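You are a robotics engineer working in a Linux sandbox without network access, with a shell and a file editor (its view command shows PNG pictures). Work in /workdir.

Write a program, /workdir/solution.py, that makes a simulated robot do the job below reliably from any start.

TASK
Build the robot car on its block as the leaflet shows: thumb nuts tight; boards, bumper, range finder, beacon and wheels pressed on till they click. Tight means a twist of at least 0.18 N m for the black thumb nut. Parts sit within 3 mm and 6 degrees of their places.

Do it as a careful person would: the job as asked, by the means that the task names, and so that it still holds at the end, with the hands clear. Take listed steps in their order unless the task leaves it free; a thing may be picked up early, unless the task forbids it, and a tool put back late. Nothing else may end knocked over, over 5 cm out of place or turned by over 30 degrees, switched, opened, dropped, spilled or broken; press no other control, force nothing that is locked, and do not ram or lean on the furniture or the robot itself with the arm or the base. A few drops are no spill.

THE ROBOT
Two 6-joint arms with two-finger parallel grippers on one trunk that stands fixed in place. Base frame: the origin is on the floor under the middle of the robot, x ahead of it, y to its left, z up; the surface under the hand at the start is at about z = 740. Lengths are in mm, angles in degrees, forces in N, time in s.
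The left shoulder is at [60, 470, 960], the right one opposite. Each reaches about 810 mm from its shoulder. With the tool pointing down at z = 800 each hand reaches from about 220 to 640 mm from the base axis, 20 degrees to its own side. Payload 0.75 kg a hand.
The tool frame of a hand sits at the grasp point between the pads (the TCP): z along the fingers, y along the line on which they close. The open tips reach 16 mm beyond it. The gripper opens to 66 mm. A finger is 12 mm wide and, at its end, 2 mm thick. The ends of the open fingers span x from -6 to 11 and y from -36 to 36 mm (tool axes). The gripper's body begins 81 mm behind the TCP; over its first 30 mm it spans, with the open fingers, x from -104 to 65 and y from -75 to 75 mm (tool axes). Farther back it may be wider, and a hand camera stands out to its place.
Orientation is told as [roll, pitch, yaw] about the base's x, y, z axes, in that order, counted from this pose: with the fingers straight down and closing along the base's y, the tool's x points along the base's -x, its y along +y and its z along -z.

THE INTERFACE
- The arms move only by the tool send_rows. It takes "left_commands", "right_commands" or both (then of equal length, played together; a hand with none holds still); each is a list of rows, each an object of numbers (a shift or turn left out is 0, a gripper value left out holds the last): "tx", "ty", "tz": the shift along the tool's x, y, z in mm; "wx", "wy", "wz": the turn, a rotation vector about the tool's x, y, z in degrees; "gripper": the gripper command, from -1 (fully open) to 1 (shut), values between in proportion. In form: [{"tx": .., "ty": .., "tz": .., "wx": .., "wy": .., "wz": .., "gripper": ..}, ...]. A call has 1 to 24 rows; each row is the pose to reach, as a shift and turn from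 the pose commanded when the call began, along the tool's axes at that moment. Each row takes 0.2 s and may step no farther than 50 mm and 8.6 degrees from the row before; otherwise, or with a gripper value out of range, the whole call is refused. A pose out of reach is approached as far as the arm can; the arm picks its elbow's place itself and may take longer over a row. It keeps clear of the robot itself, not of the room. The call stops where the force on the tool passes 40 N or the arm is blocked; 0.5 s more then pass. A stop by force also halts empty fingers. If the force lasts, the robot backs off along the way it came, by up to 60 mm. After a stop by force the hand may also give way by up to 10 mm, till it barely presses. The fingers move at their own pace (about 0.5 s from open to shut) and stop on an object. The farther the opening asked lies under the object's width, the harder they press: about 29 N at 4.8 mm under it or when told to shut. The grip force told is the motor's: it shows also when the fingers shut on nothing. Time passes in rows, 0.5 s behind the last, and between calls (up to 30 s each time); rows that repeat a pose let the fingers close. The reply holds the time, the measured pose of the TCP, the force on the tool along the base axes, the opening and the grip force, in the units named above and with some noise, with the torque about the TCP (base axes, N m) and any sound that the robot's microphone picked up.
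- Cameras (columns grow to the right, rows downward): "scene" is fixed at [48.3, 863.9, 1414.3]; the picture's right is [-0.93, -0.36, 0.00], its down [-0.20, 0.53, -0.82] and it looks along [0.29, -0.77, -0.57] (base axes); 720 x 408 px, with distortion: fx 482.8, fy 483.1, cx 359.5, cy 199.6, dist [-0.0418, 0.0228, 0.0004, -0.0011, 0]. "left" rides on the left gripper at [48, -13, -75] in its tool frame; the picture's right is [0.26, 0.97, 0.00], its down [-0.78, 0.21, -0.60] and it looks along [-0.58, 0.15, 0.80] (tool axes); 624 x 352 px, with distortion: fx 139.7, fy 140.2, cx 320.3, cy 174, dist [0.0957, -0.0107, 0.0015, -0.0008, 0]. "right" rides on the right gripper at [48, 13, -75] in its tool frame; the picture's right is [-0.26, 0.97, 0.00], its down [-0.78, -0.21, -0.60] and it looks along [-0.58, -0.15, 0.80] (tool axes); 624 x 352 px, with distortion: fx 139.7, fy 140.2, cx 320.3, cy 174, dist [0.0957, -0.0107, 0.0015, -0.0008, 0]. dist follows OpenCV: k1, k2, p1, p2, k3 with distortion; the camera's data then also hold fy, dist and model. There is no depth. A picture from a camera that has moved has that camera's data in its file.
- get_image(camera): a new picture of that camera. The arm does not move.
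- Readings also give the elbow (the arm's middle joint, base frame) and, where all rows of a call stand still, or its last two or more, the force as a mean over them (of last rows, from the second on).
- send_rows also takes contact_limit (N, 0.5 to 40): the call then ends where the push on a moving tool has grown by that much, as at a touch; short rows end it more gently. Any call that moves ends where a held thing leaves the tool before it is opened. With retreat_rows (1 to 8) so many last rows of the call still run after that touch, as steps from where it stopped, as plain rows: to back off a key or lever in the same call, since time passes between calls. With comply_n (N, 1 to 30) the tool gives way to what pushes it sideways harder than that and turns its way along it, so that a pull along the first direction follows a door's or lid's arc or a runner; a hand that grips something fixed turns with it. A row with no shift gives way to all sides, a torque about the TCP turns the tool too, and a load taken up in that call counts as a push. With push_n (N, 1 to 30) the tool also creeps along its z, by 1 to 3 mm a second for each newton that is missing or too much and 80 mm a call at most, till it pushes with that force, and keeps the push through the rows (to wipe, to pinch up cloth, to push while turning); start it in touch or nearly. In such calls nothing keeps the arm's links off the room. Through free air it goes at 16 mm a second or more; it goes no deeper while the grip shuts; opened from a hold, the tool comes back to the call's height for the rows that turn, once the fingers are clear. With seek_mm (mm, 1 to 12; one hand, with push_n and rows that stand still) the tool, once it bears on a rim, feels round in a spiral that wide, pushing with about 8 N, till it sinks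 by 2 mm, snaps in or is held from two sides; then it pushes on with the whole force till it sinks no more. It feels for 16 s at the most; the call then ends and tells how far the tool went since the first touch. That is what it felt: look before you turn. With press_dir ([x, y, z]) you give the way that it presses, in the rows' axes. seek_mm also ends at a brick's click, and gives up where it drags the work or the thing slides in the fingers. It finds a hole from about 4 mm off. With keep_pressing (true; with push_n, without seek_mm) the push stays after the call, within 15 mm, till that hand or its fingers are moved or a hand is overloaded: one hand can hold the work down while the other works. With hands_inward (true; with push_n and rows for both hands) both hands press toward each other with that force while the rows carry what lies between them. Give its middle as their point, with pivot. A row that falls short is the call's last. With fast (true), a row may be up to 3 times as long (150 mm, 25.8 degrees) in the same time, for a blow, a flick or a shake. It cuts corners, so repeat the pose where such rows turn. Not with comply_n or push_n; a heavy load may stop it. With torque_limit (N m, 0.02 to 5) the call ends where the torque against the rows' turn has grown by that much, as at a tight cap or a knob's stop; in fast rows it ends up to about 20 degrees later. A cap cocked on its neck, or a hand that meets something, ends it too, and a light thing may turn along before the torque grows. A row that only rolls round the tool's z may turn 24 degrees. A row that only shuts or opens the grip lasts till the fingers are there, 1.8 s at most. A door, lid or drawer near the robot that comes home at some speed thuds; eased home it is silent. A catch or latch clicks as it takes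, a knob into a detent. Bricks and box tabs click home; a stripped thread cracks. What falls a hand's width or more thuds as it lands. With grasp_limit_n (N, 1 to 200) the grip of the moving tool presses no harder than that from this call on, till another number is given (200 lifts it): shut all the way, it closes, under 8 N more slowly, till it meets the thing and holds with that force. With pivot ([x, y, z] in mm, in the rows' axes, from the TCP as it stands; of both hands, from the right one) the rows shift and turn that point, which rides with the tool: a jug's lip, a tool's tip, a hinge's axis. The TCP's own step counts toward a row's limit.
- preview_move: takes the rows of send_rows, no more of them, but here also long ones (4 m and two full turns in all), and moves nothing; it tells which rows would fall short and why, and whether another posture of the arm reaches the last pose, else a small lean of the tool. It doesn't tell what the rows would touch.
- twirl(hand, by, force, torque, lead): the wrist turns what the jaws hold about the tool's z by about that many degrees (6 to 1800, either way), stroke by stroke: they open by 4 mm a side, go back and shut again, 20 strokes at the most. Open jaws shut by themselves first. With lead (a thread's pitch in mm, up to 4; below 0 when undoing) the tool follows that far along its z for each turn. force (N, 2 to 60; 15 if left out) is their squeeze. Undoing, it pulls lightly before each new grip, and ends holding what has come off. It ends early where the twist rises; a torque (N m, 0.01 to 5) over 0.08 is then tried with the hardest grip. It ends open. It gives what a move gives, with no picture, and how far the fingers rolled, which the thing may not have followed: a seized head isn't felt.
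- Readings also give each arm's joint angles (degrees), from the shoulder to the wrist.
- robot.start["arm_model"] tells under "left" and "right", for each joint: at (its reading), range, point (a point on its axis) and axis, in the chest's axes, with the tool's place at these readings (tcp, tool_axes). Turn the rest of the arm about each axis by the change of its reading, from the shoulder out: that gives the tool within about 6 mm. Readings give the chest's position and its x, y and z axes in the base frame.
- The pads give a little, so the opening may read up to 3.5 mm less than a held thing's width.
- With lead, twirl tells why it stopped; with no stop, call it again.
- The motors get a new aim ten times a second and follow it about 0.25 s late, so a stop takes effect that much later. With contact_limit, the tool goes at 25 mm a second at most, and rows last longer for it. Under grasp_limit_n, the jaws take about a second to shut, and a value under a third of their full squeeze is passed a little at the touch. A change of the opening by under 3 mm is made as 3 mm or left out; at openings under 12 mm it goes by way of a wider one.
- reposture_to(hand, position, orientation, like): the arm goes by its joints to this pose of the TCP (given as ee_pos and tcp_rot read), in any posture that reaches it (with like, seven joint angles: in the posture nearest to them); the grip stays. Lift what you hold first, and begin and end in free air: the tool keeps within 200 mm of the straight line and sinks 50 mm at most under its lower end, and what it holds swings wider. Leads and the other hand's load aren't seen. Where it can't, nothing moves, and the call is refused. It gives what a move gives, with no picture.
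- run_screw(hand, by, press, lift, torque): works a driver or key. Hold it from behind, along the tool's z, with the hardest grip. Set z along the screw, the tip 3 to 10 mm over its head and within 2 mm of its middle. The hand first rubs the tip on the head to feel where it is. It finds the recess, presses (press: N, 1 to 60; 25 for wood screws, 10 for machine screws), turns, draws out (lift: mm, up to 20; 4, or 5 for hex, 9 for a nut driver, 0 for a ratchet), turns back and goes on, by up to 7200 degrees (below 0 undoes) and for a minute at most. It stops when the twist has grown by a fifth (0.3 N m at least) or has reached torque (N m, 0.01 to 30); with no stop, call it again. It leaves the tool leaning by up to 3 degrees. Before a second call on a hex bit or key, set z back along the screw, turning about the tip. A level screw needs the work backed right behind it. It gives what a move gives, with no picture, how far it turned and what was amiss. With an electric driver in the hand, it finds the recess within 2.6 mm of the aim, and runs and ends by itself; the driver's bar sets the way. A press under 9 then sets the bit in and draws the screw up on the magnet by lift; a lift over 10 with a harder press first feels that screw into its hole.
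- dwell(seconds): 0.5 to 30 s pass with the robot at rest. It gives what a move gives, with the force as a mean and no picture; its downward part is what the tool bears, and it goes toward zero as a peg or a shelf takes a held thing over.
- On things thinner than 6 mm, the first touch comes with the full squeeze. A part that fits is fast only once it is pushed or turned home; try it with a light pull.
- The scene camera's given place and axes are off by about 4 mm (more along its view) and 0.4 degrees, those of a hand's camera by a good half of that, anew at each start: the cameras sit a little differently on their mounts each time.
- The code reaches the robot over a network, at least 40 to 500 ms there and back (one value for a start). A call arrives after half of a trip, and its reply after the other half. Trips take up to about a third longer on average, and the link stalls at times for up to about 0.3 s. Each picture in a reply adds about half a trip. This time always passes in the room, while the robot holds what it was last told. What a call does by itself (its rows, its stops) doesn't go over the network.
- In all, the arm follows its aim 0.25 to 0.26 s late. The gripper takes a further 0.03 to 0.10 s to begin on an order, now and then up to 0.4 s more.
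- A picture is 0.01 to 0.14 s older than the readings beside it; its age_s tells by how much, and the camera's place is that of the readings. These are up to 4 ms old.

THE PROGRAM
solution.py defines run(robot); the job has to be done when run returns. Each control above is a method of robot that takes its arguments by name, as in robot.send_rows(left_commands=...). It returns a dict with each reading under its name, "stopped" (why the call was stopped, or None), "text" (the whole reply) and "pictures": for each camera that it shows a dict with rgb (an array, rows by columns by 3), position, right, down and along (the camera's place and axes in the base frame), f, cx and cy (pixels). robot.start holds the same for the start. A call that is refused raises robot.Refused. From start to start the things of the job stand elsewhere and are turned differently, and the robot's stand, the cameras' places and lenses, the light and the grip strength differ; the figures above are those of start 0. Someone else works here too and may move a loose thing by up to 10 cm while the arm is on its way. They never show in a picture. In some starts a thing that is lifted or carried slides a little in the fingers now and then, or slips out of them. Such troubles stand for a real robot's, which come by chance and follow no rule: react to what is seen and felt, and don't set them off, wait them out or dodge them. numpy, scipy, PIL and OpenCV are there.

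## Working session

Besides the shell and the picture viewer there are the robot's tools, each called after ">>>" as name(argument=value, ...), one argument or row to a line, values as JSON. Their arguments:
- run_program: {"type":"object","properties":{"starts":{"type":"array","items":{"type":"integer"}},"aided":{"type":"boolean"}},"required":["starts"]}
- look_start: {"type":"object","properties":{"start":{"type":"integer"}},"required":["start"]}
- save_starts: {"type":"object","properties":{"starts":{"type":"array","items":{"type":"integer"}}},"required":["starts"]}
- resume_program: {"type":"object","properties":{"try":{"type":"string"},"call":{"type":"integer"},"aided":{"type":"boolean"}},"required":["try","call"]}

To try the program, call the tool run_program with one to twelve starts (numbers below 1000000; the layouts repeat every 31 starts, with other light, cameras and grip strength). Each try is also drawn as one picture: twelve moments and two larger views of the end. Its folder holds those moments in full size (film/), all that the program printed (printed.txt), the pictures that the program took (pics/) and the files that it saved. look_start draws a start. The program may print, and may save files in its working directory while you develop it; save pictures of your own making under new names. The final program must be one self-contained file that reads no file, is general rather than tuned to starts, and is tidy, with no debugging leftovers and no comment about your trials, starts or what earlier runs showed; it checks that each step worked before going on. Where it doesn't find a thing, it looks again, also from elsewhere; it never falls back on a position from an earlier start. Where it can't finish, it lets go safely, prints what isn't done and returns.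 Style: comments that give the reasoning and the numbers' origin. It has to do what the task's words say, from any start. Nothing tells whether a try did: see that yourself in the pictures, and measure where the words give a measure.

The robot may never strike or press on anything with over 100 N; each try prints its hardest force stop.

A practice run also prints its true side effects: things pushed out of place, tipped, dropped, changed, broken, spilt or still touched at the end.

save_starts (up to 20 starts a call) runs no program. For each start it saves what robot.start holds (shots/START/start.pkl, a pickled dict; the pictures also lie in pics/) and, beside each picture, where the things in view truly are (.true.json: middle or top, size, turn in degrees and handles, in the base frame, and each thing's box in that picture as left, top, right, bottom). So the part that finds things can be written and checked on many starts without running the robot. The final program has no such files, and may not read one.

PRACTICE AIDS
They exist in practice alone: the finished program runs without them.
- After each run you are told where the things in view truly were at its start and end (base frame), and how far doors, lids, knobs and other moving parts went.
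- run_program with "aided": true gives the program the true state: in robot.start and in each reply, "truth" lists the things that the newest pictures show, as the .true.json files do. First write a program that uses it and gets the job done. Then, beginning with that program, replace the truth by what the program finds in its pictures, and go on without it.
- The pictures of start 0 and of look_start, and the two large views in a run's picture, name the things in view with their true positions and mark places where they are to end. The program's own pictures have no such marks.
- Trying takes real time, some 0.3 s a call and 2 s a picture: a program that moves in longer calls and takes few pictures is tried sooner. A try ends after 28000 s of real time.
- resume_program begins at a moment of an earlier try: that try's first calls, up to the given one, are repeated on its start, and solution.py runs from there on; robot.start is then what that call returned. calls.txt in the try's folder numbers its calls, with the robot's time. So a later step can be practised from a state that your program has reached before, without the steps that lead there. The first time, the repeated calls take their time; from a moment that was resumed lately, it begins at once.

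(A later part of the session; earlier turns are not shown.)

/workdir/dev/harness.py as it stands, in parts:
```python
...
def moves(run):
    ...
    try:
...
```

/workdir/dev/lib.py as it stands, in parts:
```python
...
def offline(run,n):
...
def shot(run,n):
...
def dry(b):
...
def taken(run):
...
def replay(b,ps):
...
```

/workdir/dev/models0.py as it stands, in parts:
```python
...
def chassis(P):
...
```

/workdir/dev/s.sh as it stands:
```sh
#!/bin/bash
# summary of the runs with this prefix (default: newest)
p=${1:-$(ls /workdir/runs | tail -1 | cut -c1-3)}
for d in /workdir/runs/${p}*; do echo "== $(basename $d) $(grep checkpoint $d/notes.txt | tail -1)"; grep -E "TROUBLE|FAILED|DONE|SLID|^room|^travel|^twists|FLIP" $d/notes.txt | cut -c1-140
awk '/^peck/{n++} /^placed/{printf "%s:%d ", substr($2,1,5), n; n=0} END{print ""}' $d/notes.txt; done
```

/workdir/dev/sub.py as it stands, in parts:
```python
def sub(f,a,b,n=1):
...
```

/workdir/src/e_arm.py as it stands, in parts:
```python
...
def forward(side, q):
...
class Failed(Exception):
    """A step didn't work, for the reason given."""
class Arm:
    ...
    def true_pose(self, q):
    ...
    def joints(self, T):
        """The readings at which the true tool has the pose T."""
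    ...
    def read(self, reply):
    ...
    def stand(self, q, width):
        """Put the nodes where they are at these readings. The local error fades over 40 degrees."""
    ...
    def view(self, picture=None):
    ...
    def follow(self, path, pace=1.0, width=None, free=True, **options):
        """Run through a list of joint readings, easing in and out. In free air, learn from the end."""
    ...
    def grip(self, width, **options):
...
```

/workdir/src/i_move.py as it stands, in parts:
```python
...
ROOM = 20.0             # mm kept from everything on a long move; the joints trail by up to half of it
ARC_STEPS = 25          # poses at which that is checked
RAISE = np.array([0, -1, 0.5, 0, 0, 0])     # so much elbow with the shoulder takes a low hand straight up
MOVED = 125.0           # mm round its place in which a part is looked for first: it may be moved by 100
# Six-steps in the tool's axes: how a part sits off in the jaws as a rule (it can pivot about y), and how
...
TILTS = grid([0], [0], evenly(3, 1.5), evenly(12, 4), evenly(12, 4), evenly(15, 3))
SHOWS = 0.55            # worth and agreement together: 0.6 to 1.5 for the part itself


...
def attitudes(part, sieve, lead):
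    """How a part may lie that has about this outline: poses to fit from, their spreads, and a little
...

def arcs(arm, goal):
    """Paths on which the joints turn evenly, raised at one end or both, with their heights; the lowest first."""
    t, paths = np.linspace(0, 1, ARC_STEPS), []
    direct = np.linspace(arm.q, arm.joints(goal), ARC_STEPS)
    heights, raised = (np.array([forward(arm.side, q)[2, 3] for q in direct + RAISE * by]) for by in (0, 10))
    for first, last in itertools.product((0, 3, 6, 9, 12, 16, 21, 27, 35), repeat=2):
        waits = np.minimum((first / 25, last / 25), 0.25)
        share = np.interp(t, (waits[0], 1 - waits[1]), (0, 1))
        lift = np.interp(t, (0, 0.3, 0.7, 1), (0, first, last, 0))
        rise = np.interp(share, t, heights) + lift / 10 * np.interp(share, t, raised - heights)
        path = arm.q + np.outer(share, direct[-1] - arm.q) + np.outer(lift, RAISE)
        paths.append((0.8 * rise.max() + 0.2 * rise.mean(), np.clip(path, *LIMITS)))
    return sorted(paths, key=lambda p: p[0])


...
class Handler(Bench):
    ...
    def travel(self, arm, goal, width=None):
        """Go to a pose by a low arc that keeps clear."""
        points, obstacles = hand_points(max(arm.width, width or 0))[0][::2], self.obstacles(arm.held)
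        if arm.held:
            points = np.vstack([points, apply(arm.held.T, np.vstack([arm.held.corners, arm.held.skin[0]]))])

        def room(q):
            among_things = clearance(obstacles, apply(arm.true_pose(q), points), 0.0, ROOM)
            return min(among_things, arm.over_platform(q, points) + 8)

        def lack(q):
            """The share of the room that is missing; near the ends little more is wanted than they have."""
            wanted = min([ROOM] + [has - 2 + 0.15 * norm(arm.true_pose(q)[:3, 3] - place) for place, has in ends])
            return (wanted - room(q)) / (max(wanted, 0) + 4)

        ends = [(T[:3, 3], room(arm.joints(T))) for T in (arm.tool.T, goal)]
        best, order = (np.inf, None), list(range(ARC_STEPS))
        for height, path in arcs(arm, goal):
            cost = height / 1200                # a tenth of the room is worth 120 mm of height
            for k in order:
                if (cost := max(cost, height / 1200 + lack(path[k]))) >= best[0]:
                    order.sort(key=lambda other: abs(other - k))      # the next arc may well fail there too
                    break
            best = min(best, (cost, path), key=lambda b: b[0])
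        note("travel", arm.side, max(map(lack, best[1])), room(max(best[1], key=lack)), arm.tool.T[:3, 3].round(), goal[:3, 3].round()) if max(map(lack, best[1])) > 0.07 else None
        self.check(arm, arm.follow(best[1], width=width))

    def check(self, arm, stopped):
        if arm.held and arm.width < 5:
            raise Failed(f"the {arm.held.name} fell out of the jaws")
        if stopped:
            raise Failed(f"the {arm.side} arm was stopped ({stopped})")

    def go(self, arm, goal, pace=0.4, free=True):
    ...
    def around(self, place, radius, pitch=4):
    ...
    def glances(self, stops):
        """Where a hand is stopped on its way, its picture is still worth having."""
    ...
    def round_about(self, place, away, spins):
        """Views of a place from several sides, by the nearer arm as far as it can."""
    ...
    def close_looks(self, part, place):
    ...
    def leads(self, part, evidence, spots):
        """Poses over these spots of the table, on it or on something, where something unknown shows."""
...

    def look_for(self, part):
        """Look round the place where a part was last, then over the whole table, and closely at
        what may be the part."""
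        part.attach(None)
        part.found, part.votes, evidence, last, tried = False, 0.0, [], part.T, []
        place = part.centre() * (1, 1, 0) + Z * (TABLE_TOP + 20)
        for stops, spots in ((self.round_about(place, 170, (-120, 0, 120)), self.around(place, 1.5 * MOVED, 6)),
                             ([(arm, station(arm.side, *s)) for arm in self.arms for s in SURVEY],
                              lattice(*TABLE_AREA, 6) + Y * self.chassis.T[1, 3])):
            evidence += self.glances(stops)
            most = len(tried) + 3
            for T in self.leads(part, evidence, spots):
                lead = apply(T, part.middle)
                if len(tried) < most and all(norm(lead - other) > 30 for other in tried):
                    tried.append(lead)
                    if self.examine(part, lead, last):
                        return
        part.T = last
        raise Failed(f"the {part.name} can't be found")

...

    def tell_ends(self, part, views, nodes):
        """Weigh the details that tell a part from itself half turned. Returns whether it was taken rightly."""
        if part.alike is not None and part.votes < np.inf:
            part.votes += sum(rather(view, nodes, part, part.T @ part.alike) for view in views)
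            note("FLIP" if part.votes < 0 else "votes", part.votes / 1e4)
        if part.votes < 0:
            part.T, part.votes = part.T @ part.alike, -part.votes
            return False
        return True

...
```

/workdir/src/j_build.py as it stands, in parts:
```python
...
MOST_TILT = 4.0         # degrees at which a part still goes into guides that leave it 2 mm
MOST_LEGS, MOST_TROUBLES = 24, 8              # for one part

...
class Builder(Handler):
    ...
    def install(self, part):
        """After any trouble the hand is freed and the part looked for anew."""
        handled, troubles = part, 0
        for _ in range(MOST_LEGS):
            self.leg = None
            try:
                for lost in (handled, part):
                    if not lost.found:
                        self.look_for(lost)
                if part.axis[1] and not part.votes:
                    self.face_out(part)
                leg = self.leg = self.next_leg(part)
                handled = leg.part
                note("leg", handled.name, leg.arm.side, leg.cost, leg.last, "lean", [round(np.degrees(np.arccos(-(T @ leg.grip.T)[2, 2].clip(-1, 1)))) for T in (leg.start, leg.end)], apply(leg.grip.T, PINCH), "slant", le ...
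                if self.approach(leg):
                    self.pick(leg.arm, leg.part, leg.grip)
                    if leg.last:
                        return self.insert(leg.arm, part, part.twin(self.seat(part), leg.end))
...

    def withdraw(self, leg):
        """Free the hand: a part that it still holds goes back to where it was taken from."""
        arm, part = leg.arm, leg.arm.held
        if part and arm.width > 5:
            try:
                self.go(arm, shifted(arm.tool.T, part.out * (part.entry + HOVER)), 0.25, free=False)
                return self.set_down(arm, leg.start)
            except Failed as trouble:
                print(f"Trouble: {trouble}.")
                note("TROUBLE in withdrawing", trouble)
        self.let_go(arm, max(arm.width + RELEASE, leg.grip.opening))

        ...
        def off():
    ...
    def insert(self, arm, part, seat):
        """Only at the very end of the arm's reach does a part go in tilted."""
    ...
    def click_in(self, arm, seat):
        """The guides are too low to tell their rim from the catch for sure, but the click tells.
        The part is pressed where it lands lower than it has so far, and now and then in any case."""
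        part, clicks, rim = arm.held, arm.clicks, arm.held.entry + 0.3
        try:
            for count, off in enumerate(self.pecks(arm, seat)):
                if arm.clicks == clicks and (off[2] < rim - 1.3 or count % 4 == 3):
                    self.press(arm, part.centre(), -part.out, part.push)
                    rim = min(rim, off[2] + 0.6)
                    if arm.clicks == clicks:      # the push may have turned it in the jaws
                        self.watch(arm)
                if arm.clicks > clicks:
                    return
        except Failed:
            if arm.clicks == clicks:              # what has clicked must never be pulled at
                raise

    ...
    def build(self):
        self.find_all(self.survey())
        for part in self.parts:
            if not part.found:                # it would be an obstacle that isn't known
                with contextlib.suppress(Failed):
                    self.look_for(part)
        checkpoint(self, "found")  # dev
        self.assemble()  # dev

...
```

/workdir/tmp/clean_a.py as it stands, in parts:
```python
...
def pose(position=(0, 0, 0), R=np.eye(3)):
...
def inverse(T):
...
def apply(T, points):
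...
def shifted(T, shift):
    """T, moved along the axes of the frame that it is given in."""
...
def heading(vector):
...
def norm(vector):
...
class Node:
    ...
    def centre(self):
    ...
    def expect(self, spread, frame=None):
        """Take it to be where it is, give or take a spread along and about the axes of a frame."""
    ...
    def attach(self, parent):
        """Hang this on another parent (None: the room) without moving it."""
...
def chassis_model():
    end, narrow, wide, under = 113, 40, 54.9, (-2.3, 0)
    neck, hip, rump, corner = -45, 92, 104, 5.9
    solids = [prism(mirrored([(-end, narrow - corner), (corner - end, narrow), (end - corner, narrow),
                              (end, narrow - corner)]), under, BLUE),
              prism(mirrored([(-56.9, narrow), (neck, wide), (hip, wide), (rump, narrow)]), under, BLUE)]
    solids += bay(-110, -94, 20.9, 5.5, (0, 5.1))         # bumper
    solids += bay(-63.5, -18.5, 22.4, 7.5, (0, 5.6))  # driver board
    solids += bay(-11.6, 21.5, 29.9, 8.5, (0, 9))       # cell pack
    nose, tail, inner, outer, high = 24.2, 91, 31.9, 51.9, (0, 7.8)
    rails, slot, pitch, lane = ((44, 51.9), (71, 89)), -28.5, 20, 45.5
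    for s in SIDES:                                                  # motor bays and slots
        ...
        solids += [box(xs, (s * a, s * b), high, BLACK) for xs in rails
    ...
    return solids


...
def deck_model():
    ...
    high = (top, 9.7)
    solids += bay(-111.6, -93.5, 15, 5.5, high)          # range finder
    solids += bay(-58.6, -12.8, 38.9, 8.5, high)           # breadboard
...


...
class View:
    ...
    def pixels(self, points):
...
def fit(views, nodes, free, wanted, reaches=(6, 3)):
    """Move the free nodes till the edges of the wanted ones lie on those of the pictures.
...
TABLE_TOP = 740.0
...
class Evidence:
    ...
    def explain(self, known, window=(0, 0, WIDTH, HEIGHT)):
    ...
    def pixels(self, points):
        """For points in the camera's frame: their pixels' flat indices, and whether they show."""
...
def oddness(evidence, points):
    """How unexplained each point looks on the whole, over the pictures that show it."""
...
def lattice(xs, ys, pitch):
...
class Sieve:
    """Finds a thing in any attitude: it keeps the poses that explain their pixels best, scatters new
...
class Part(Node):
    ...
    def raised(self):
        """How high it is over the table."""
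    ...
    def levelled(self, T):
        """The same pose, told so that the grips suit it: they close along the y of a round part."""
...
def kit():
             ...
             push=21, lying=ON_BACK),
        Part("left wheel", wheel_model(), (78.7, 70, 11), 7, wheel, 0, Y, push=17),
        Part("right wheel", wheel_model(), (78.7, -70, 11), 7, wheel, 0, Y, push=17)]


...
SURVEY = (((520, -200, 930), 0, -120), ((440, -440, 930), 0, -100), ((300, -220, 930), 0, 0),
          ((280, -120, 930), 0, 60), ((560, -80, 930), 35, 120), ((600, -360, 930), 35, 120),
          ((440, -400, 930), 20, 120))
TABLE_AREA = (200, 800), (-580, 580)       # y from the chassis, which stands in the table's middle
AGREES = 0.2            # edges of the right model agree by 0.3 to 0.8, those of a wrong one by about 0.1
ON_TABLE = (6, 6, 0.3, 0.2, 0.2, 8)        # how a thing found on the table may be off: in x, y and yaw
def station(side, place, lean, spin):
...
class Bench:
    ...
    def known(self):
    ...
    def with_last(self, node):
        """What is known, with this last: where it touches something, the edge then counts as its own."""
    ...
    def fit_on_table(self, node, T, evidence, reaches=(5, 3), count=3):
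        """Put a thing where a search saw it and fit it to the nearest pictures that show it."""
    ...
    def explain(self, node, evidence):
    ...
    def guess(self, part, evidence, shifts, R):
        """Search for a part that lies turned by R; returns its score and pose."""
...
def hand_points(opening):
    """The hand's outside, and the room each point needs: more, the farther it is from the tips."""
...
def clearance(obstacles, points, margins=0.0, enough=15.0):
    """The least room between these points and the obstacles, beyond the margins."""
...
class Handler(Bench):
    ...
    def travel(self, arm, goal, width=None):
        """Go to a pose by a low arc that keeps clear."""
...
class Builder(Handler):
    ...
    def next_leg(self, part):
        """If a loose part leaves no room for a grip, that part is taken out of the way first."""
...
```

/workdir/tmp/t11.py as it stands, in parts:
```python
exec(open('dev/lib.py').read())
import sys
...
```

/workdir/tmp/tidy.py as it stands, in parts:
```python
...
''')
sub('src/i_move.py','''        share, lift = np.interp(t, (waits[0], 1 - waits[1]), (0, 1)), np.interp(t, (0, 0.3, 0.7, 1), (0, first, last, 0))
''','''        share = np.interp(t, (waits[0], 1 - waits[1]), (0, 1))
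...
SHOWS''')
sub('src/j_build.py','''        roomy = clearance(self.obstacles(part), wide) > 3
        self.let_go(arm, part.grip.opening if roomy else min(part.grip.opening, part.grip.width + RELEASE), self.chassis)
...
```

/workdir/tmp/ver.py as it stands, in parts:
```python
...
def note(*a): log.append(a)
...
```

```bash
cd /workdir && cat > tmp/e1.py <<'EOF'
import sys; sys.path.insert(0,'dev')
from sub import sub
f='src/i_move.py'
s=open(f).read()
a=s.index('    def look_for(self, part):');b=s.index('    def tell_ends(')
s=s[:a]+'''    def audit(self, evidence):
        """Count as lost the loose parts that don't show where they were: what falls may knock another
        part away, and come to lie in its place."""
        for part in [part for part in self.parts if part.found and not part.fitted]:
            remembered, points = part.T, apply(part.T, part.skin[0])
            views = [e.view for e in evidence if e.pixels(apply(inverse(e.view.camera.T), points))[1].mean() > 0.15]
            views.sort(key=lambda view: norm(view.camera.T[:3, 3] - part.centre()))
            odd = oddness(evidence, points)
            if odd.sum() > 0.3 * np.count_nonzero(odd):
                part.expect(ON_TABLE, pose(part.centre()))
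                agreement, count = fit(views[:3], self.with_last(part), [part], [part], (5, 3))[part]
                part.T, part.found = remembered, agreement > AGREES or count < 30
                note("STRAYED", part.name, agreement, count) if not part.found else None
        for e in evidence:
            e.explain(self.known())

    def look_for(self, part):
        """Look round the place where a part was last, then over the whole table, and closely at
        what may be the part."""
        part.attach(None)
        part.found, part.votes, evidence, tried = False, 0.0, [], []
        place = part.centre() * (1, 1, 0) + Z * (TABLE_TOP + 20)
        for stops, spots in ((self.round_about(place, 170, (-120, 0, 120)), self.around(place, 1.5 * MOVED, 6)),
                             ([(arm, station(arm.side, *s)) for arm in self.arms for s in SURVEY],
                              lattice(*TABLE_AREA, 6) + Y * self.chassis.T[1, 3])):
            evidence += self.glances(stops)
            self.audit(evidence)
            most, best = len(tried) + 3, (0, None, None)
            for T in self.leads(part, evidence, spots):
                lead = apply(T, part.middle)
                if best[0] < SURE and len(tried) < most and all(norm(lead - other) > 30 for other in tried):
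                    tried.append(lead)
                    best = max(best, self.examine(part, lead), key=lambda b: b[0])
            if best[0] > 0:
                part.T, part.found = part.levelled(best[1]), True
                self.tell_ends(part, best[2], self.with_last(part))
                note("lies", part.name, part.found, best[0], part.centre().round(), part.T[2, :3].round(2), part.raised())
                return
        raise Failed(f"the {part.name} can't be found")

    def round_up(self, parts):
        """Look for those of these parts that are missing: they would be obstacles that aren't known."""
        for part in parts:
            if not part.found:
                with contextlib.suppress(Failed):
                    self.look_for(part)

    def examine(self, part, place):
        """Look at a place from four sides. Returns how well the part suits what is there (0 if it doesn't,
        or another lost part does clearly better), its pose and the views."""
        close = self.close_looks(part, place)
        score, T = self.suits(part, close, place)
        rivals = (self.suits(other, close, place)[0] for other in self.parts if not other.found and other is not part)
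        if score and any(rival > score + 0.15 for rival in rivals):
            note("RIVAL", part.name, score)
            score = 0
        return score, T, [e.view for e in close]

    def suits(self, part, close, place):
        """The best score and pose of a part at a place. Turned over, it may look much the same; then
        it is rather taken to have its old side up."""
        views, sieve, last, best = [e.view for e in close], Sieve(close, part), part.T, (0, None)
        for lead in self.leads(part, close, self.around(place, 25))[:1]:
            for part.T, spread, likely in attitudes(part, sieve, lead):
                part.expect(spread, pose(part.centre()))
                agreement = fit(views, self.with_last(part), [part], [part], (8, 5, 3))[part][0]
                worth = sieve.worth(part.T[None, :3, :3], part.centre()[None])[0]
                gap = clearance(self.known(), apply(part.T, np.vstack([part.corners, part.skin[0]])))
                likely += part.T[2, :3] @ (0.04 * last[2, :3] + 0.01 * Z) - 0.04 * np.clip(abs(gap) - 1.5, 0, 6)
                note("examine", part.name, worth, agreement, likely, part.centre().round(), part.T[2, :3].round(1)) if worth + agreement + likely > best[0] - 0.1 else None
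                if agreement > AGREES / 2 and worth + agreement > SHOWS and abs(gap) < 8:
                    best = max(best, (worth + agreement + likely, part.T), key=lambda b: b[0])
        part.T = last
        return best

'''+s[b:]
open(f,'w').write(s)
sub(f,'''SHOWS = 0.55            # worth and agreement together: 0.6 to 1.5 for the part itself
''','''SHOWS, SURE = 0.55, 0.85      # worth and agreement together: 0.6 to 1.5 for the part itself, up to 0.7 for another
''')
sub(f,'''RAISE = np.array([0, -1, 0.5, 0, 0, 0])     # so much elbow with the shoulder takes a low hand straight up
''','''# So much elbow with the shoulder takes a low hand straight up; the other takes it up and away from the robot.
RAISES = np.array([[0, -1, 0.5, 0, 0, 0], [0, -0.6, -0.7, 0, 0, 0]])
''')
sub(f,'def arcs(arm, goal):','def arcs(arm, goal, up):')
sub(f,'direct + RAISE * by','direct + up * by')
sub(f,'np.outer(lift, RAISE)','np.outer(lift, up)')
s=open(f).read()
a=s.index('        best, order = (np.inf, None), list(range(ARC_STEPS))');b=s.index('    def check(self, arm, stopped):')
s=s[:a]+'''        best, order = (np.inf, None), list(range(ARC_STEPS))
        for up in RAISES:
            for height, path in arcs(arm, goal, up):
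                cost = height / 1200            # a tenth of the room is worth 120 mm of height
                for k in order:
                    if (cost := max(cost, height / 1200 + lack(path[k]))) >= best[0]:
                        order.sort(key=lambda other: abs(other - k))      # the next arc may well fail there too
                        break
                best = min(best, (cost, path), key=lambda b: b[0])
            if (missing := max(map(lack, best[1]))) < 0.15:
                break
        note("travel", arm.side, missing, room(max(best[1], key=lack)), up[2], arm.tool.T[:3, 3].round(), goal[:3, 3].round()) if missing > 0.15 or up[2] < 0 else None
        if missing > 0.85:                      # that is all of ROOM
            raise Failed(f"the {arm.side} arm has no clear way")
        self.check(arm, arm.follow(best[1], width=width))

'''+s[b:]
open(f,'w').write(s)
f='src/j_build.py'
sub(f,'''                for lost in (handled, part):
                    if not lost.found:
                        self.look_for(lost)
''','''                if not (handled.found and part.found):
                    self.recover(part if handled.found else handled)
                    continue
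''')
sub(f,'''    def withdraw(self, leg):''','''    def recover(self, part):
        """Find a part again, and then whatever that search has shown to be gone."""
        others = [other for other in self.parts if other.found]
        try:
            self.look_for(part)
        finally:
            self.round_up(others)

    def withdraw(self, leg):''')
sub(f,'MOST_LEGS, MOST_TROUBLES = 24, 8              # for one part','MOST_STEPS, MOST_TROUBLES = 32, 8             # for one part')
sub(f,'range(MOST_LEGS)','range(MOST_STEPS)')
sub(f,'''        for part in self.parts:
            if not part.found:                # it would be an obstacle that isn't known
                with contextlib.suppress(Failed):
                    self.look_for(part)
''','''        self.round_up(self.parts)
''')
sub(f,'''        part, clicks, rim = arm.held, arm.clicks, arm.held.entry + 0.3
''','''        part, clicks, rim, presses = arm.held, arm.clicks, arm.held.entry + 0.3, 0
''')
sub(f,'''                    rim = min(rim, off[2] + 0.6)
''','''                    rim, presses = min(rim, off[2] + 0.6), presses + 1
                    if presses == 4:              # a new grip is more promising than a fifth push
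                        raise Failed(f"the {part.name} doesn't click")
''')
EOF
python tmp/e1.py && sed -n '/def install/,/def recover/p' src/j_build.py | cut -c1-150
```

```text
    def install(self, part):
        """After any trouble the hand is freed and the part looked for anew."""
        handled, troubles = part, 0
        for _ in range(MOST_STEPS):
            self.leg = None
            try:
                if not (handled.found and part.found):
                    self.recover(part if handled.found else handled)
                    continue
                if part.axis[1] and not part.votes:
                    self.face_out(part)
                leg = self.leg = self.next_leg(part)
                handled = leg.part
                note("leg", handled.name, leg.arm.side, leg.cost, leg.last, "lean", [round(np.degrees(np.arccos(-(T @ leg.grip.T)[2, 2].clip(-1, 1))))
                if self.approach(leg):
                    self.pick(leg.arm, leg.part, leg.grip)
                    if leg.last:
                        return self.insert(leg.arm, part, part.twin(self.seat(part), leg.end))
                    self.set_down(leg.arm, leg.end)
            except Failed as trouble:
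                print(f"Trouble: {trouble}.")
                note("TROUBLE", trouble)
                if self.leg and self.leg.arm.held and self.leg.arm.width > 5:      # it didn't go in, held like that
                    handled.distrust(self.leg.grip)
                if self.leg:
                    self.withdraw(self.leg)
                handled.found, troubles = False, troubles + (1 if self.leg else 3)      # a search is thorough
                if troubles >= MOST_TROUBLES:
                    break
        raise Failed(f"the {part.name} couldn't be fitted")

    def recover(self, part):
```

```bash
cd /workdir && cat > tmp/t.py <<'EOF'
exec(open('dev/lib.py').read())
np.set_printoptions(precision=2,suppress=True,linewidth=200)
b=dry(offline('061_start19',855))
p=b.part('range finder')
leg=b.next_leg(p);a=leg.arm
T0,T1=leg.start@leg.grip.T,leg.end@leg.grip.T
a.stand(a.joints(shifted(T0,Z*22)),44);a.aim=a.q.copy();p.T=inverse(leg.grip.T);p.parent=a.tool;a.held=p
t=time.time();b.travel(a,shifted(T1,Z*22));print(time.time()-t,[tuple(map(int,forward(a.side,q)[:3,3])) for q in b.sent[-1][2][::3]])
run='061_start37';P_=taken(run)
b,a,v,_=shot(run,149);p=b.part('cell pack');a.held=None;p.attach(None);p.found=False
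ev=replay(b,[P_[k] for k in (156,158,160)]);b.audit(ev)
L=b.leads(p,ev,b.around((540,230,0),187,6));print([apply(T,p.middle).round() for T in L])
b.close_looks=lambda part,place:replay(b,[P_[k] for k in (172,174,176,178)])
note=lambda *a:print(*a) if a[0]!='examine' else None
for place in ((708,299,760),(631,251,755)):
    t=time.time();s,T,_=b.examine(p,np.array(place));print(place,s,None if T is None else apply(T,p.middle),time.time()-t)
w=b.part('left wheel');s,T,_=b.examine(w,np.array((708,299,760)));print(s,apply(T,w.middle),T[:3,1])
EOF
python tmp/t.py
```

```text
travel right 0.00 20.00 -0.70 [ 312. -239.  782.] [272. -38. 792.]
1.030449390411377 [(330, -220, 800), (346, -172, 848), (300, -160, 811), (260, -132, 796), (240, -89, 799), (252, -45, 815), (294, -25, 820), (279, -42, 790)]
STRAYED motor clamp 0.04 410
STRAYED left wheel 0.01 154
[array([556., 264., 755.]), array([717., 311., 756.]), array([714., 302., 758.]), array([621.,  83., 751.]), array([609.,  89., 749.]), array([486.,  64., 745.])]
RIVAL cell pack 0.6195658676210647
(708, 299, 760) 0 [704.57 300.76 772.18] 9.279871702194214
(631, 251, 755) 1.268205080608271 [628.04 251.16 755.61] 7.539545059204102
1.138705118430263 [703.74 301.07 772.87] [ 0.33 -0.95  0.  ]
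```

```bash
cd /workdir && cat > tmp/t.py <<'EOF'
exec(open('dev/lib.py').read())
np.set_printoptions(precision=1,suppress=True,linewidth=200)
run='061_start37';P_=taken(run)
b,a,v,_=shot(run,149);p=b.part('cell pack');a.held=None;p.attach(None);p.found=False
note=lambda *a:None
for n in('left wheel','motor clamp'): b.part(n).found=False
for ks in ((156,158,160),(156,),(158,),(160,),(163,),(165,),(167,),(169,)):
    ev=replay(b,[P_[k] for k in ks])
    s,T=b.guess(p,ev,b.around((590,250,0),100),np.eye(3));ag=b.fit_on_table(p,T,ev)
    print(ks,round(s,2),round(ag,2),p.centre(),heading(p.T[:3,0]).round(),'tool',a.tool.T[:3,3])
for m in moves(run):
    if 149<m['n']<170: print(m['n'],forward(m['side'],m['q'])[:3,3],len(m['aims']),m['t'],m['F'],m['stopped'] and m['stopped'][:70])
EOF
python tmp/t.py
```

```text
(156, 158, 160) 0.58 0.59 [555.  263.1 755. ] 40.0 tool [459.5 245.2 931.7]
(156,) 0.51 0.67 [553.8 262.9 754.8] 41.0 tool [578.5 248.9 930.2]
(158,) 0.47 0.58 [555.6 263.6 754.8] 40.0 tool [522.  145.4 929.3]
(160,) 0.52 0.71 [555.  263.  754.8] 40.0 tool [459.6 245.3 931.7]
(163,) 0.64 0.29 [624.9 248.7 754.8] 39.0 tool [596.4 316.2 810.8]
(165,) 0.5 0.46 [629.8 252.1 754.9] 40.0 tool [587.8 228.9 830.1]
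(167,) 0.53 0.41 [630.1 252.1 754.8] 40.0 tool [512.7 207.3 811.4]
(169,) 0.51 0.0 [638.5 244.5 754.8] 36.0 tool [500.2 303.5 813.5]
151 [521.4 214.3 827.6] 43 299.0 [2.1, -1.2, -2.4] stopped in row 23 (left hand): the held thing left the tool; the comma
152 [521.  214.9 827.7] 2 300.0 [-1.0, 1.6, -1.7] None
153 [521.  214.7 827.8] 1 301.0 [0.2, -0.5, -1.4] None
154 [513.8 216.2 872.6] 7 303.0 [1.9, -1.2, -6.4] None
155 [580.8 250.8 929.8] 20 309.6 [-21.7, 9.4, -3.7] None
157 [525.  146.6 929. ] 22 315.0 [-14.8, 10.6, -3.5] None
159 [461.7 245.4 931.4] 22 320.4 [13.5, -7.3, 0.0] None
162 [598.9 317.8 810.4] 44 331.8 [-18.8, 4.7, 1.6] None
164 [591.4 231.1 829.5] 19 336.6 [-13.0, 6.1, 2.2] None
166 [516.1 207.3 811. ] 19 341.5 [-12.9, 7.3, 2.2] None
168 [502.6 303.8 813.2] 18 346.1 [13.8, -5.9, -4.6] None
```

```bash
cd /workdir && cat >> tmp/t.py <<'EOF'
ev=replay(b,[P_[k] for k in (156,158,160)]);s,T=b.guess(p,ev,b.around((590,250,0),100),np.eye(3));b.fit_on_table(p,T,ev)
m=[m for m in moves(run) if m['n']==162][0]
print(np.array([clearance([p],apply(a.true_pose(q),hand_points(66)[0]),0,99) for q in m['aims']]).round())
EOF
python tmp/t.py | tail -2
```

```text
168 [502.6 303.8 813.2] 18 346.1 [13.8, -5.9, -4.6] None
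[99. 99. 99. 99. 99. 99. 99. 99. 99. 99. 99. 99. 99. 99. 99. 99. 99. 99. 99. 99. 99. 99. 99. 99. 99. 99. 99. 99. 97. 96. 94. 93. 92. 91. 89. 88. 86. 84. 79. 73. 61. 43. 34. 34.]
```

```bash
cd /workdir && python - <<'EOF'
import sys; sys.path.insert(0,'dev')
from sub import sub
f='src/i_move.py'
sub(f,"part.found, part.votes, evidence, tried = False, 0.0, [], []","part.found, part.votes, tried = False, 0.0, []")
sub(f,"            evidence += self.glances(stops)\n            self.audit","            evidence = self.glances(stops)\n            self.audit")
EOF
python dev/final.py; python dev/build.py tmp/full.py
```

```text
2532 lines
undefined set()
2659 lines
```

>>> run_program(
  starts=[19,37,20,21,22],
)

```text
start 19: the program ran to its end; ended at 1863 s after 873 calls; force stops 0; side effects: none; picture: runs/062_start19/film.png
truly, at the start (base frame, mm): drive motor middle [528.0, 138.0, 751.0], turned 178.0 degrees; drive motor middle [497.0, -216.0, 751.0], turned 3.0 degrees; motor clamp middle [348.0, 174.0, 749.0], turned 173.0 degrees; cell pack middle [439.0, 326.0, 755.0], turned 9.0 degrees; short spacer middle [420.0, 389.0, 746.0], turned -107.0 degrees; long spacer middle [451.0, 162.0, 760.0], turned 40.0 degrees; car deck middle [536.0, -395.0, 771.0], turned -79.0 degrees; purple battery middle [244.0, 64.0, 763.0], turned 90.0 degrees; kit wheel middle [638.0, 148.0, 773.0], turned 106.0 degrees; kit wheel middle [627.0, -292.0, 773.0], turned 71.0 degrees; driver board middle [318.0, 331.0, 755.0], turned 139.0 degrees; bumper middle [552.0, 297.0, 750.0], turned -14.0 degrees; black thumb nut middle [426.0, -146.0, 747.0], turned 171.0 degrees; black thumb nut middle [320.0, -402.0, 747.0], turned -144.0 degrees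; kit breadboard middle [306.0, 58.0, 745.0], turned -59.0 degrees; controller board middle [281.0, -67.0, 750.0], turned 45.0 degrees
truly, at the end (base frame, mm): drive motor middle [570.0, -5.0, 795.0], turned 15.0 degrees; drive motor middle [569.0, -94.0, 795.0], turned 168.0 degrees; motor clamp middle [587.0, -50.0, 809.0], turned 90.0 degrees; cell pack middle [517.0, -50.0, 799.0], turned 90.0 degrees; car deck middle [511.0, -49.0, 834.0], turned -90.0 degrees; purple battery middle [613.0, -49.0, 850.0], turned 89.0 degrees; kit wheel middle [591.0, 20.0, 795.0], turned 1.0 degrees; kit wheel middle [591.0, -119.0, 795.0], turned 0.0 degrees; bumper middle [408.0, -49.0, 794.0], turned -90.0 degrees; black thumb nut middle [437.0, -50.0, 835.0], turned 48.0 degrees; black thumb nut middle [587.0, -50.0, 834.0], turned -158.0 degrees; kit breadboard middle [476.0, -50.0, 832.0], turned -89.0 degrees; controller board middle [539.0, -50.0, 837.0], turned -90.0 degrees; range finder middle [407.0, -50.0, 842.0], turned -91.0 degrees; beacon middle [437.0, -80.0, 844.0], turned -82.0 degrees; car chassis middle [512.0, -50.0, 802.0], turned -90.0 degrees
The front nut took a twist of 0.39 N m.
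The rear nut took a twist of 0.39 N m.
Trouble: the right wheel fell out of the jaws.
The car is built.

start 37: the program ran to its end; ended at 1208 s after 596 calls; force stops 2, the hardest at 40 N; side effects: none; picture: runs/062_start37/film.png
truly, at the start (base frame, mm): drive motor middle [662.0, 201.0, 751.0], turned -172.0 degrees; drive motor middle [607.0, -60.0, 751.0], turned -3.0 degrees; motor clamp middle [504.0, 213.0, 749.0], turned -55.0 degrees; cell pack middle [517.0, 329.0, 755.0], turned 46.0 degrees; short spacer middle [515.0, -46.0, 746.0], turned -110.0 degrees; long spacer middle [378.0, 178.0, 760.0], turned 81.0 degrees; car deck middle [512.0, -326.0, 771.0], turned -90.0 degrees; purple battery middle [571.0, 187.0, 763.0], turned -92.0 degrees; kit wheel middle [615.0, 270.0, 773.0], turned 101.0 degrees; kit wheel middle [703.0, -163.0, 773.0], turned 93.0 degrees; driver board middle [570.0, 401.0, 755.0], turned 93.0 degrees; bumper middle [653.0, 139.0, 750.0], turned 6.0 degrees; black thumb nut middle [416.0, -60.0, 747.0], turned 28.0 degrees; black thumb nut middle [427.0, 258.0, 747.0], turned -111.0 degrees; kit breadboard middle [353.0, 82.0, 745.0], turned -45.0 degrees; controller board middle [509.0, -150.0, 750.0], turned -152.0 degrees
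truly, at the end (base frame, mm): drive motor middle [619.0, 105.0, 798.0], turned -176.0 degrees; drive motor middle [626.0, 15.0, 798.0], turned 5.0 degrees; motor clamp middle [640.0, 61.0, 813.0], turned 99.0 degrees; cell pack middle [570.0, 57.0, 801.0], turned -86.0 degrees; short spacer middle [726.0, 139.0, 747.0], turned -87.0 degrees; long spacer middle [490.0, 51.0, 805.0], turned 35.0 degrees; car deck middle [512.0, -326.0, 771.0], turned -90.0 degrees; purple battery middle [571.0, 187.0, 763.0], turned -92.0 degrees; kit wheel middle [615.0, 270.0, 773.0], turned 101.0 degrees; kit wheel middle [703.0, -163.0, 773.0], turned 93.0 degrees; driver board middle [524.0, 54.0, 800.0], turned -86.0 degrees; bumper middle [461.0, 50.0, 794.0], turned -87.0 degrees; black thumb nut middle [416.0, -60.0, 747.0], turned 28.0 degrees; black thumb nut middle [427.0, 258.0, 747.0], turned -111.0 degrees; kit breadboard middle [353.0, 82.0, 745.0], turned -45.0 degrees; controller board middle [509.0, -150.0, 750.0], turned -152.0 degrees
Trouble: the left arm was stopped (stopped in row 6 (left hand): the force on the tool passed its limit at 40 N (the readings are from after the stop); the commanded pose is now the measured one).
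Trouble: the left arm was stopped (stopped in row 3 (left hand): the force on the tool passed its limit at 40 N (the readings are from after the stop); the commanded pose is now the measured one).
Trouble: the short spacer doesn't go in.
Trouble: the short spacer doesn't go in.
Trouble: no hand has the reach and the room for the short spacer.
Trouble: no hand has the reach and the room for the short spacer.
Stopped: the short spacer couldn't be fitted.
Not done: short spacer, deck, front nut, rear nut, controller board, breadboard, battery, beacon, range finder, left wheel, right wheel.

start 20: the program ran to its end; ended at 1625 s after 816 calls; force stops 0; side effects: none; picture: runs/062_start20/film.png
truly, at the start (base frame, mm): drive motor middle [606.0, 94.0, 751.0], turned 179.0 degrees; drive motor middle [618.0, -214.0, 751.0], turned -1.0 degrees; motor clamp middle [361.0, 155.0, 749.0], turned 96.0 degrees; cell pack middle [301.0, 262.0, 755.0], turned 44.0 degrees; short spacer middle [349.0, 25.0, 746.0], turned 31.0 degrees; long spacer middle [454.0, -172.0, 760.0], turned -33.0 degrees; car deck middle [598.0, -437.0, 771.0], turned -113.0 degrees; purple battery middle [366.0, 358.0, 763.0], turned -54.0 degrees; kit wheel middle [565.0, 168.0, 773.0], turned 86.0 degrees; kit wheel middle [655.0, -278.0, 773.0], turned 124.0 degrees; driver board middle [477.0, 205.0, 755.0], turned -40.0 degrees; bumper middle [569.0, 370.0, 750.0], turned 126.0 degrees; black thumb nut middle [284.0, -291.0, 747.0], turned 111.0 degrees; black thumb nut middle [347.0, -330.0, 747.0], turned 168.0 degrees; kit breadboard middle [373.0, -219.0, 745.0], turned -89.0 degrees; controller board middle [460.0, -267.0, 750.0], turned -98.0 degrees
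truly, at the end (base frame, mm): drive motor middle [570.0, -5.0, 795.0], turned 13.0 degrees; drive motor middle [570.0, -95.0, 795.0], turned 161.0 degrees; motor clamp middle [588.0, -50.0, 809.0], turned 89.0 degrees; cell pack middle [518.0, -50.0, 799.0], turned 90.0 degrees; car deck middle [513.0, -49.0, 834.0], turned -90.0 degrees; purple battery middle [615.0, -49.0, 850.0], turned 90.0 degrees; kit wheel middle [592.0, 20.0, 795.0], turned -180.0 degrees; kit wheel middle [592.0, -119.0, 795.0], turned -180.0 degrees; bumper middle [409.0, -50.0, 794.0], turned -91.0 degrees; black thumb nut middle [588.0, -50.0, 834.0], turned 173.0 degrees; black thumb nut middle [438.0, -50.0, 835.0], turned -116.0 degrees; kit breadboard middle [477.0, -50.0, 832.0], turned -89.0 degrees; controller board middle [540.0, -50.0, 837.0], turned -89.0 degrees; range finder middle [409.0, -50.0, 842.0], turned -90.0 degrees; beacon middle [438.0, -80.0, 844.0], turned 80.0 degrees; car chassis middle [513.0, -50.0, 802.0], turned -90.0 degrees
The front nut took a twist of 0.40 N m.
The rear nut took a twist of 0.47 N m.
The car is built.

start 21: the program ran to its end; ended at 2016 s after 977 calls; force stops 0; side effects: none; picture: runs/062_start21/film.png
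truly, at the start (base frame, mm): drive motor middle [602.0, 80.0, 751.0], turned -159.0 degrees; drive motor middle [546.0, -186.0, 751.0], turned -7.0 degrees; motor clamp middle [463.0, 44.0, 749.0], turned -10.0 degrees; cell pack middle [279.0, 144.0, 755.0], turned 19.0 degrees; short spacer middle [350.0, 210.0, 746.0], turned -24.0 degrees; long spacer middle [266.0, -220.0, 760.0], turned -35.0 degrees; car deck middle [483.0, -433.0, 771.0], turned -99.0 degrees; purple battery middle [469.0, 97.0, 763.0], turned 103.0 degrees; kit wheel middle [617.0, 196.0, 773.0], turned 74.0 degrees; kit wheel middle [641.0, -269.0, 773.0], turned 101.0 degrees; driver board middle [508.0, 227.0, 755.0], turned 131.0 degrees; bumper middle [337.0, 46.0, 750.0], turned -106.0 degrees; black thumb nut middle [478.0, -173.0, 747.0], turned 157.0 degrees; black thumb nut middle [738.0, -275.0, 747.0], turned -67.0 degrees; kit breadboard middle [335.0, -145.0, 745.0], turned -85.0 degrees; controller board middle [495.0, -290.0, 750.0], turned -39.0 degrees
truly, at the end (base frame, mm): drive motor middle [569.0, -5.0, 795.0], turned 12.0 degrees; drive motor middle [569.0, -94.0, 795.0], turned 162.0 degrees; motor clamp middle [586.0, -50.0, 809.0], turned 88.0 degrees; cell pack middle [517.0, -49.0, 799.0], turned -90.0 degrees; car deck middle [511.0, -49.0, 834.0], turned -90.0 degrees; purple battery middle [613.0, -48.0, 850.0], turned 90.0 degrees; kit wheel middle [591.0, 20.0, 795.0], turned -180.0 degrees; kit wheel middle [591.0, -119.0, 795.0], turned 0.0 degrees; driver board middle [471.0, -49.0, 799.0], turned -90.0 degrees; bumper middle [408.0, -49.0, 794.0], turned -90.0 degrees; black thumb nut middle [437.0, -49.0, 835.0], turned 77.0 degrees; black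 thumb nut middle [587.0, -50.0, 834.0], turned 126.0 degrees; kit breadboard middle [476.0, -49.0, 832.0], turned -90.0 degrees; controller board middle [539.0, -50.0, 837.0], turned -90.0 degrees; range finder middle [408.0, -49.0, 842.0], turned -90.0 degrees; beacon middle [437.0, -79.0, 844.0], turned -99.0 degrees
Trouble: the left motor doesn't go in.
The front nut took a twist of 0.41 N m.
The rear nut took a twist of 0.39 N m.
Trouble: the beacon doesn't show where it should be in the jaws.
The car is built.

start 22: the program ran to its end; ended at 3030 s after 1244 calls; force stops 0; side effects: none; picture: runs/062_start22/film.png
truly, at the start (base frame, mm): drive motor middle [530.0, 115.0, 751.0], turned 179.0 degrees; drive motor middle [563.0, -133.0, 751.0], turned 12.0 degrees; motor clamp middle [357.0, 138.0, 749.0], turned -8.0 degrees; cell pack middle [406.0, 318.0, 755.0], turned 121.0 degrees; short spacer middle [664.0, 228.0, 746.0], turned 141.0 degrees; long spacer middle [678.0, 294.0, 760.0], turned -2.0 degrees; car deck middle [589.0, -403.0, 771.0], turned -98.0 degrees; purple battery middle [447.0, 125.0, 763.0], turned -39.0 degrees; kit wheel middle [539.0, 211.0, 773.0], turned 51.0 degrees; kit wheel middle [621.0, -197.0, 773.0], turned 84.0 degrees; driver board middle [428.0, 437.0, 755.0], turned 45.0 degrees; bumper middle [288.0, -14.0, 750.0], turned -141.0 degrees; black thumb nut middle [416.0, -311.0, 747.0], turned 159.0 degrees; black thumb nut middle [655.0, -66.0, 747.0], turned 67.0 degrees; kit breadboard middle [461.0, -159.0, 745.0], turned -97.0 degrees; controller board middle [492.0, -261.0, 750.0], turned 171.0 degrees
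truly, at the end (base frame, mm): drive motor middle [569.0, 45.0, 795.0], turned 11.0 degrees; drive motor middle [569.0, -45.0, 795.0], turned 157.0 degrees; motor clamp middle [586.0, 0.0, 809.0], turned 87.0 degrees; cell pack middle [517.0, 0.0, 799.0], turned -90.0 degrees; long spacer middle [437.0, 0.0, 804.0], turned -12.0 degrees; car deck middle [511.0, 0.0, 834.0], turned -90.0 degrees; purple battery middle [612.0, 1.0, 850.0], turned 90.0 degrees; kit wheel middle [590.0, 70.0, 795.0], turned -179.0 degrees; kit wheel middle [590.0, -69.0, 795.0], turned 178.0 degrees; driver board middle [471.0, 1.0, 799.0], turned -89.0 degrees; bumper middle [408.0, 1.0, 794.0], turned -91.0 degrees; black thumb nut middle [437.0, 1.0, 835.0], turned -128.0 degrees; black thumb nut middle [587.0, 0.0, 834.0], turned -92.0 degrees; kit breadboard middle [475.0, 0.0, 832.0], turned -89.0 degrees; controller board middle [538.0, 0.0, 838.0], turned -89.0 degrees; range finder middle [407.0, 0.0, 842.0], turned -89.0 degrees
Trouble: the jaws didn't get the short spacer.
Trouble: the deck fell out of the jaws.
Trouble: the deck fell out of the jaws.
Trouble: the jaws missed the front nut.
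Trouble: the jaws missed the front nut.
The front nut took a twist of 0.43 N m.
Trouble: no hand has the reach and the room for the rear nut.
The rear nut took a twist of 0.35 N m.
Trouble: the range finder doesn't show where it should be in the jaws.
The car is built.
```

```bash
cd /workdir && sed -i 's/|FLIP"/|FLIP|STRAYED|RIVAL|^lies"/; s/|^twists//' dev/s.sh && dev/s.sh
```

```text
== 062_start19 == checkpoint 860 right wheel
SLID motor clamp 0.20 [0.54 0.51] [-3.49  0.24  1.77  0.15 -1.63 -0.54] 22.70
travel right 0.00 20.00 -0.70 [ 309. -237.  780.] [272. -37. 792.]
TROUBLE the right wheel fell out of the jaws
lies right wheel True 1.04 [ 590. -212.  773.] [-0.  0.  1.] 0.70
DONE
left:1 right:1 cell:1 motor:1 long:6 short:1 deck:1 front:1 front:0 rear:1 rear:0 batte:9 
== 062_start20 == checkpoint 803 right wheel
DONE
left:1 right:1 cell:3 motor:1 long:4 short:1 deck:1 front:1 front:0 rear:1 rear:0 batte:3 
== 062_start21 == checkpoint 964 right wheel
TROUBLE the left motor doesn't go in
lies left motor True 1.17 [610.  63. 750.] [0. 0. 1.] -0.44
travel right 0.00 20.00 -0.70 [269.  30. 780.] [477. -63. 823.]
lies rear nut True 1.71 [311.   6. 748.] [0. 0. 1.] 0.15
TROUBLE the beacon doesn't show where it should be in the jaws
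lies beacon True 1.20 [ 400. -279.  749.] [1. 0. 0.] -0.08
DONE
left:22 right:1 cell:1 motor:1 long:3 short:1 deck:1 front:1 front:0 rear:1 rear:0 batte:4 
== 062_start22 == checkpoint 1231 right wheel
TROUBLE the jaws didn't get the short spacer
lies short spacer True 1.01 [677. 194. 746.] [ 0. -0.  1.] -0.24
SLID short spacer 0.25 [0.56 0.23] [-1.55  0.04  4.73 -0.04 17.1   0.06] 13.80
SLID deck 0.49 [0.6 0.6] [-0.05 -0.07  0.37  1.64 -0.02  0.03] 21.60
SLID deck 0.50 [0.6 0.6] [-0.01  0.05  0.23  1.64 -0.04  0.08] 21.60
SLID deck 0.49 [0.6 0.6] [ 0.01 -0.02  0.32  1.5  -0.54 -0.  ] 21.60
SLID deck 0.50 [0.61 0.62] [-0.07 -0.06  0.48  1.05 -0.1   0.02] 21.90
SLID deck 0.50 [0.62 0.62] [ 0.   -0.08  0.52  1.33 -0.16  0.19] 21.90
TROUBLE the deck fell out of the jaws
STRAYED rear nut 0.12 46
lies deck True 1.77 [507. -25. 832.] [-0.06  0.27  0.96] 62.92
lies rear nut True 0.85 [649. -66. 750.] [ 0.68 -0.    0.73] -0.03
SLID deck 0.41 [0.5  0.61] [-0.15 -0.19  0.78  2.66 -1.2  -0.04] 21.60
SLID deck 0.42 [0.51 0.62] [-0.    0.09  0.34  2.32  0.03  0.02] 21.60
SLID deck 0.46 [0.5  0.61] [0.07 0.01 0.37 1.91 0.25 0.21] 21.90
TROUBLE the deck fell out of the jaws
lies deck True 1.41 [ 454. -118.  790.] [-0.34  0.01  0.94] 0.33
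SLID deck 0.52 [0.63 0.62] [-0.07 -0.17  0.2   1.1  -1.92  0.11] 21.60
SLID deck 0.53 [0.63 0.63] [-0.11 -0.1   0.26  1.16 -1.49  0.01] 21.60
SLID deck 0.42 [0.42 0.65] [-0.32 -0.01  0.88  2.65 -0.95 -0.67] 21.60
SLID deck 0.49 [0.65 0.64] [-0.19 -0.06  0.5  -1.09  3.47 -1.01] 21.60
travel right 0.81 0.50 -0.70 [402. -17. 887.] [ 410. -297.  807.]
TROUBLE the jaws missed the front nut
TROUBLE the jaws missed the front nut
TROUBLE no hand has the reach and the room for the rear nut
lies rear nut True 1.59 [653. -66. 747.] [ 0. -0.  1.] -0.12
TROUBLE the range finder doesn't show where it should be in the jaws
lies range finder True 1.00 [338. 117. 750.] [-1. -0.  0.] 0.56
DONE
left:1 right:1 cell:1 motor:1 long:4 short:9 short:0 deck:3 front:1 front:0 rear:1 rear:0 batte:3 
== 062_start37 == checkpoint 259 long spacer
lies bumper True 1.44 [264.  20. 749.] [ 0. -0.  1.] -0.74
TROUBLE the left arm was stopped (stopped in row 6 (left hand): the force on the tool passed its limit at 40 N (the readings are from after 
TROUBLE in withdrawing the left arm was stopped (stopped in row 3 (left hand): the force on the tool passed its limit at 40 N (the readings 
lies short spacer True 0.85 [634.  67. 819.] [ 0.07 -0.    1.  ] 72.00
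TROUBLE the short spacer doesn't go in
SLID short spacer 0.13 [0.65 0.15] [ 3.12  0.26  4.34 -0.    4.34 -0.01] 13.90
lies short spacer True 0.75 [635.  65. 820.] [ 0.04 -0.    1.  ] 72.78
TROUBLE the short spacer doesn't go in
lies short spacer True 1.01 [722. 139. 747.] [ 0. -0.  1.] 0.01
TROUBLE no hand has the reach and the room for the short spacer
lies short spacer True 1.01 [722. 140. 748.] [ 1. -0. -0.] 0.11
TROUBLE no hand has the reach and the room for the short spacer
FAILED the short spacer couldn't be fitted 
left:1 right:2 cell:1 motor:1 long:3 
```

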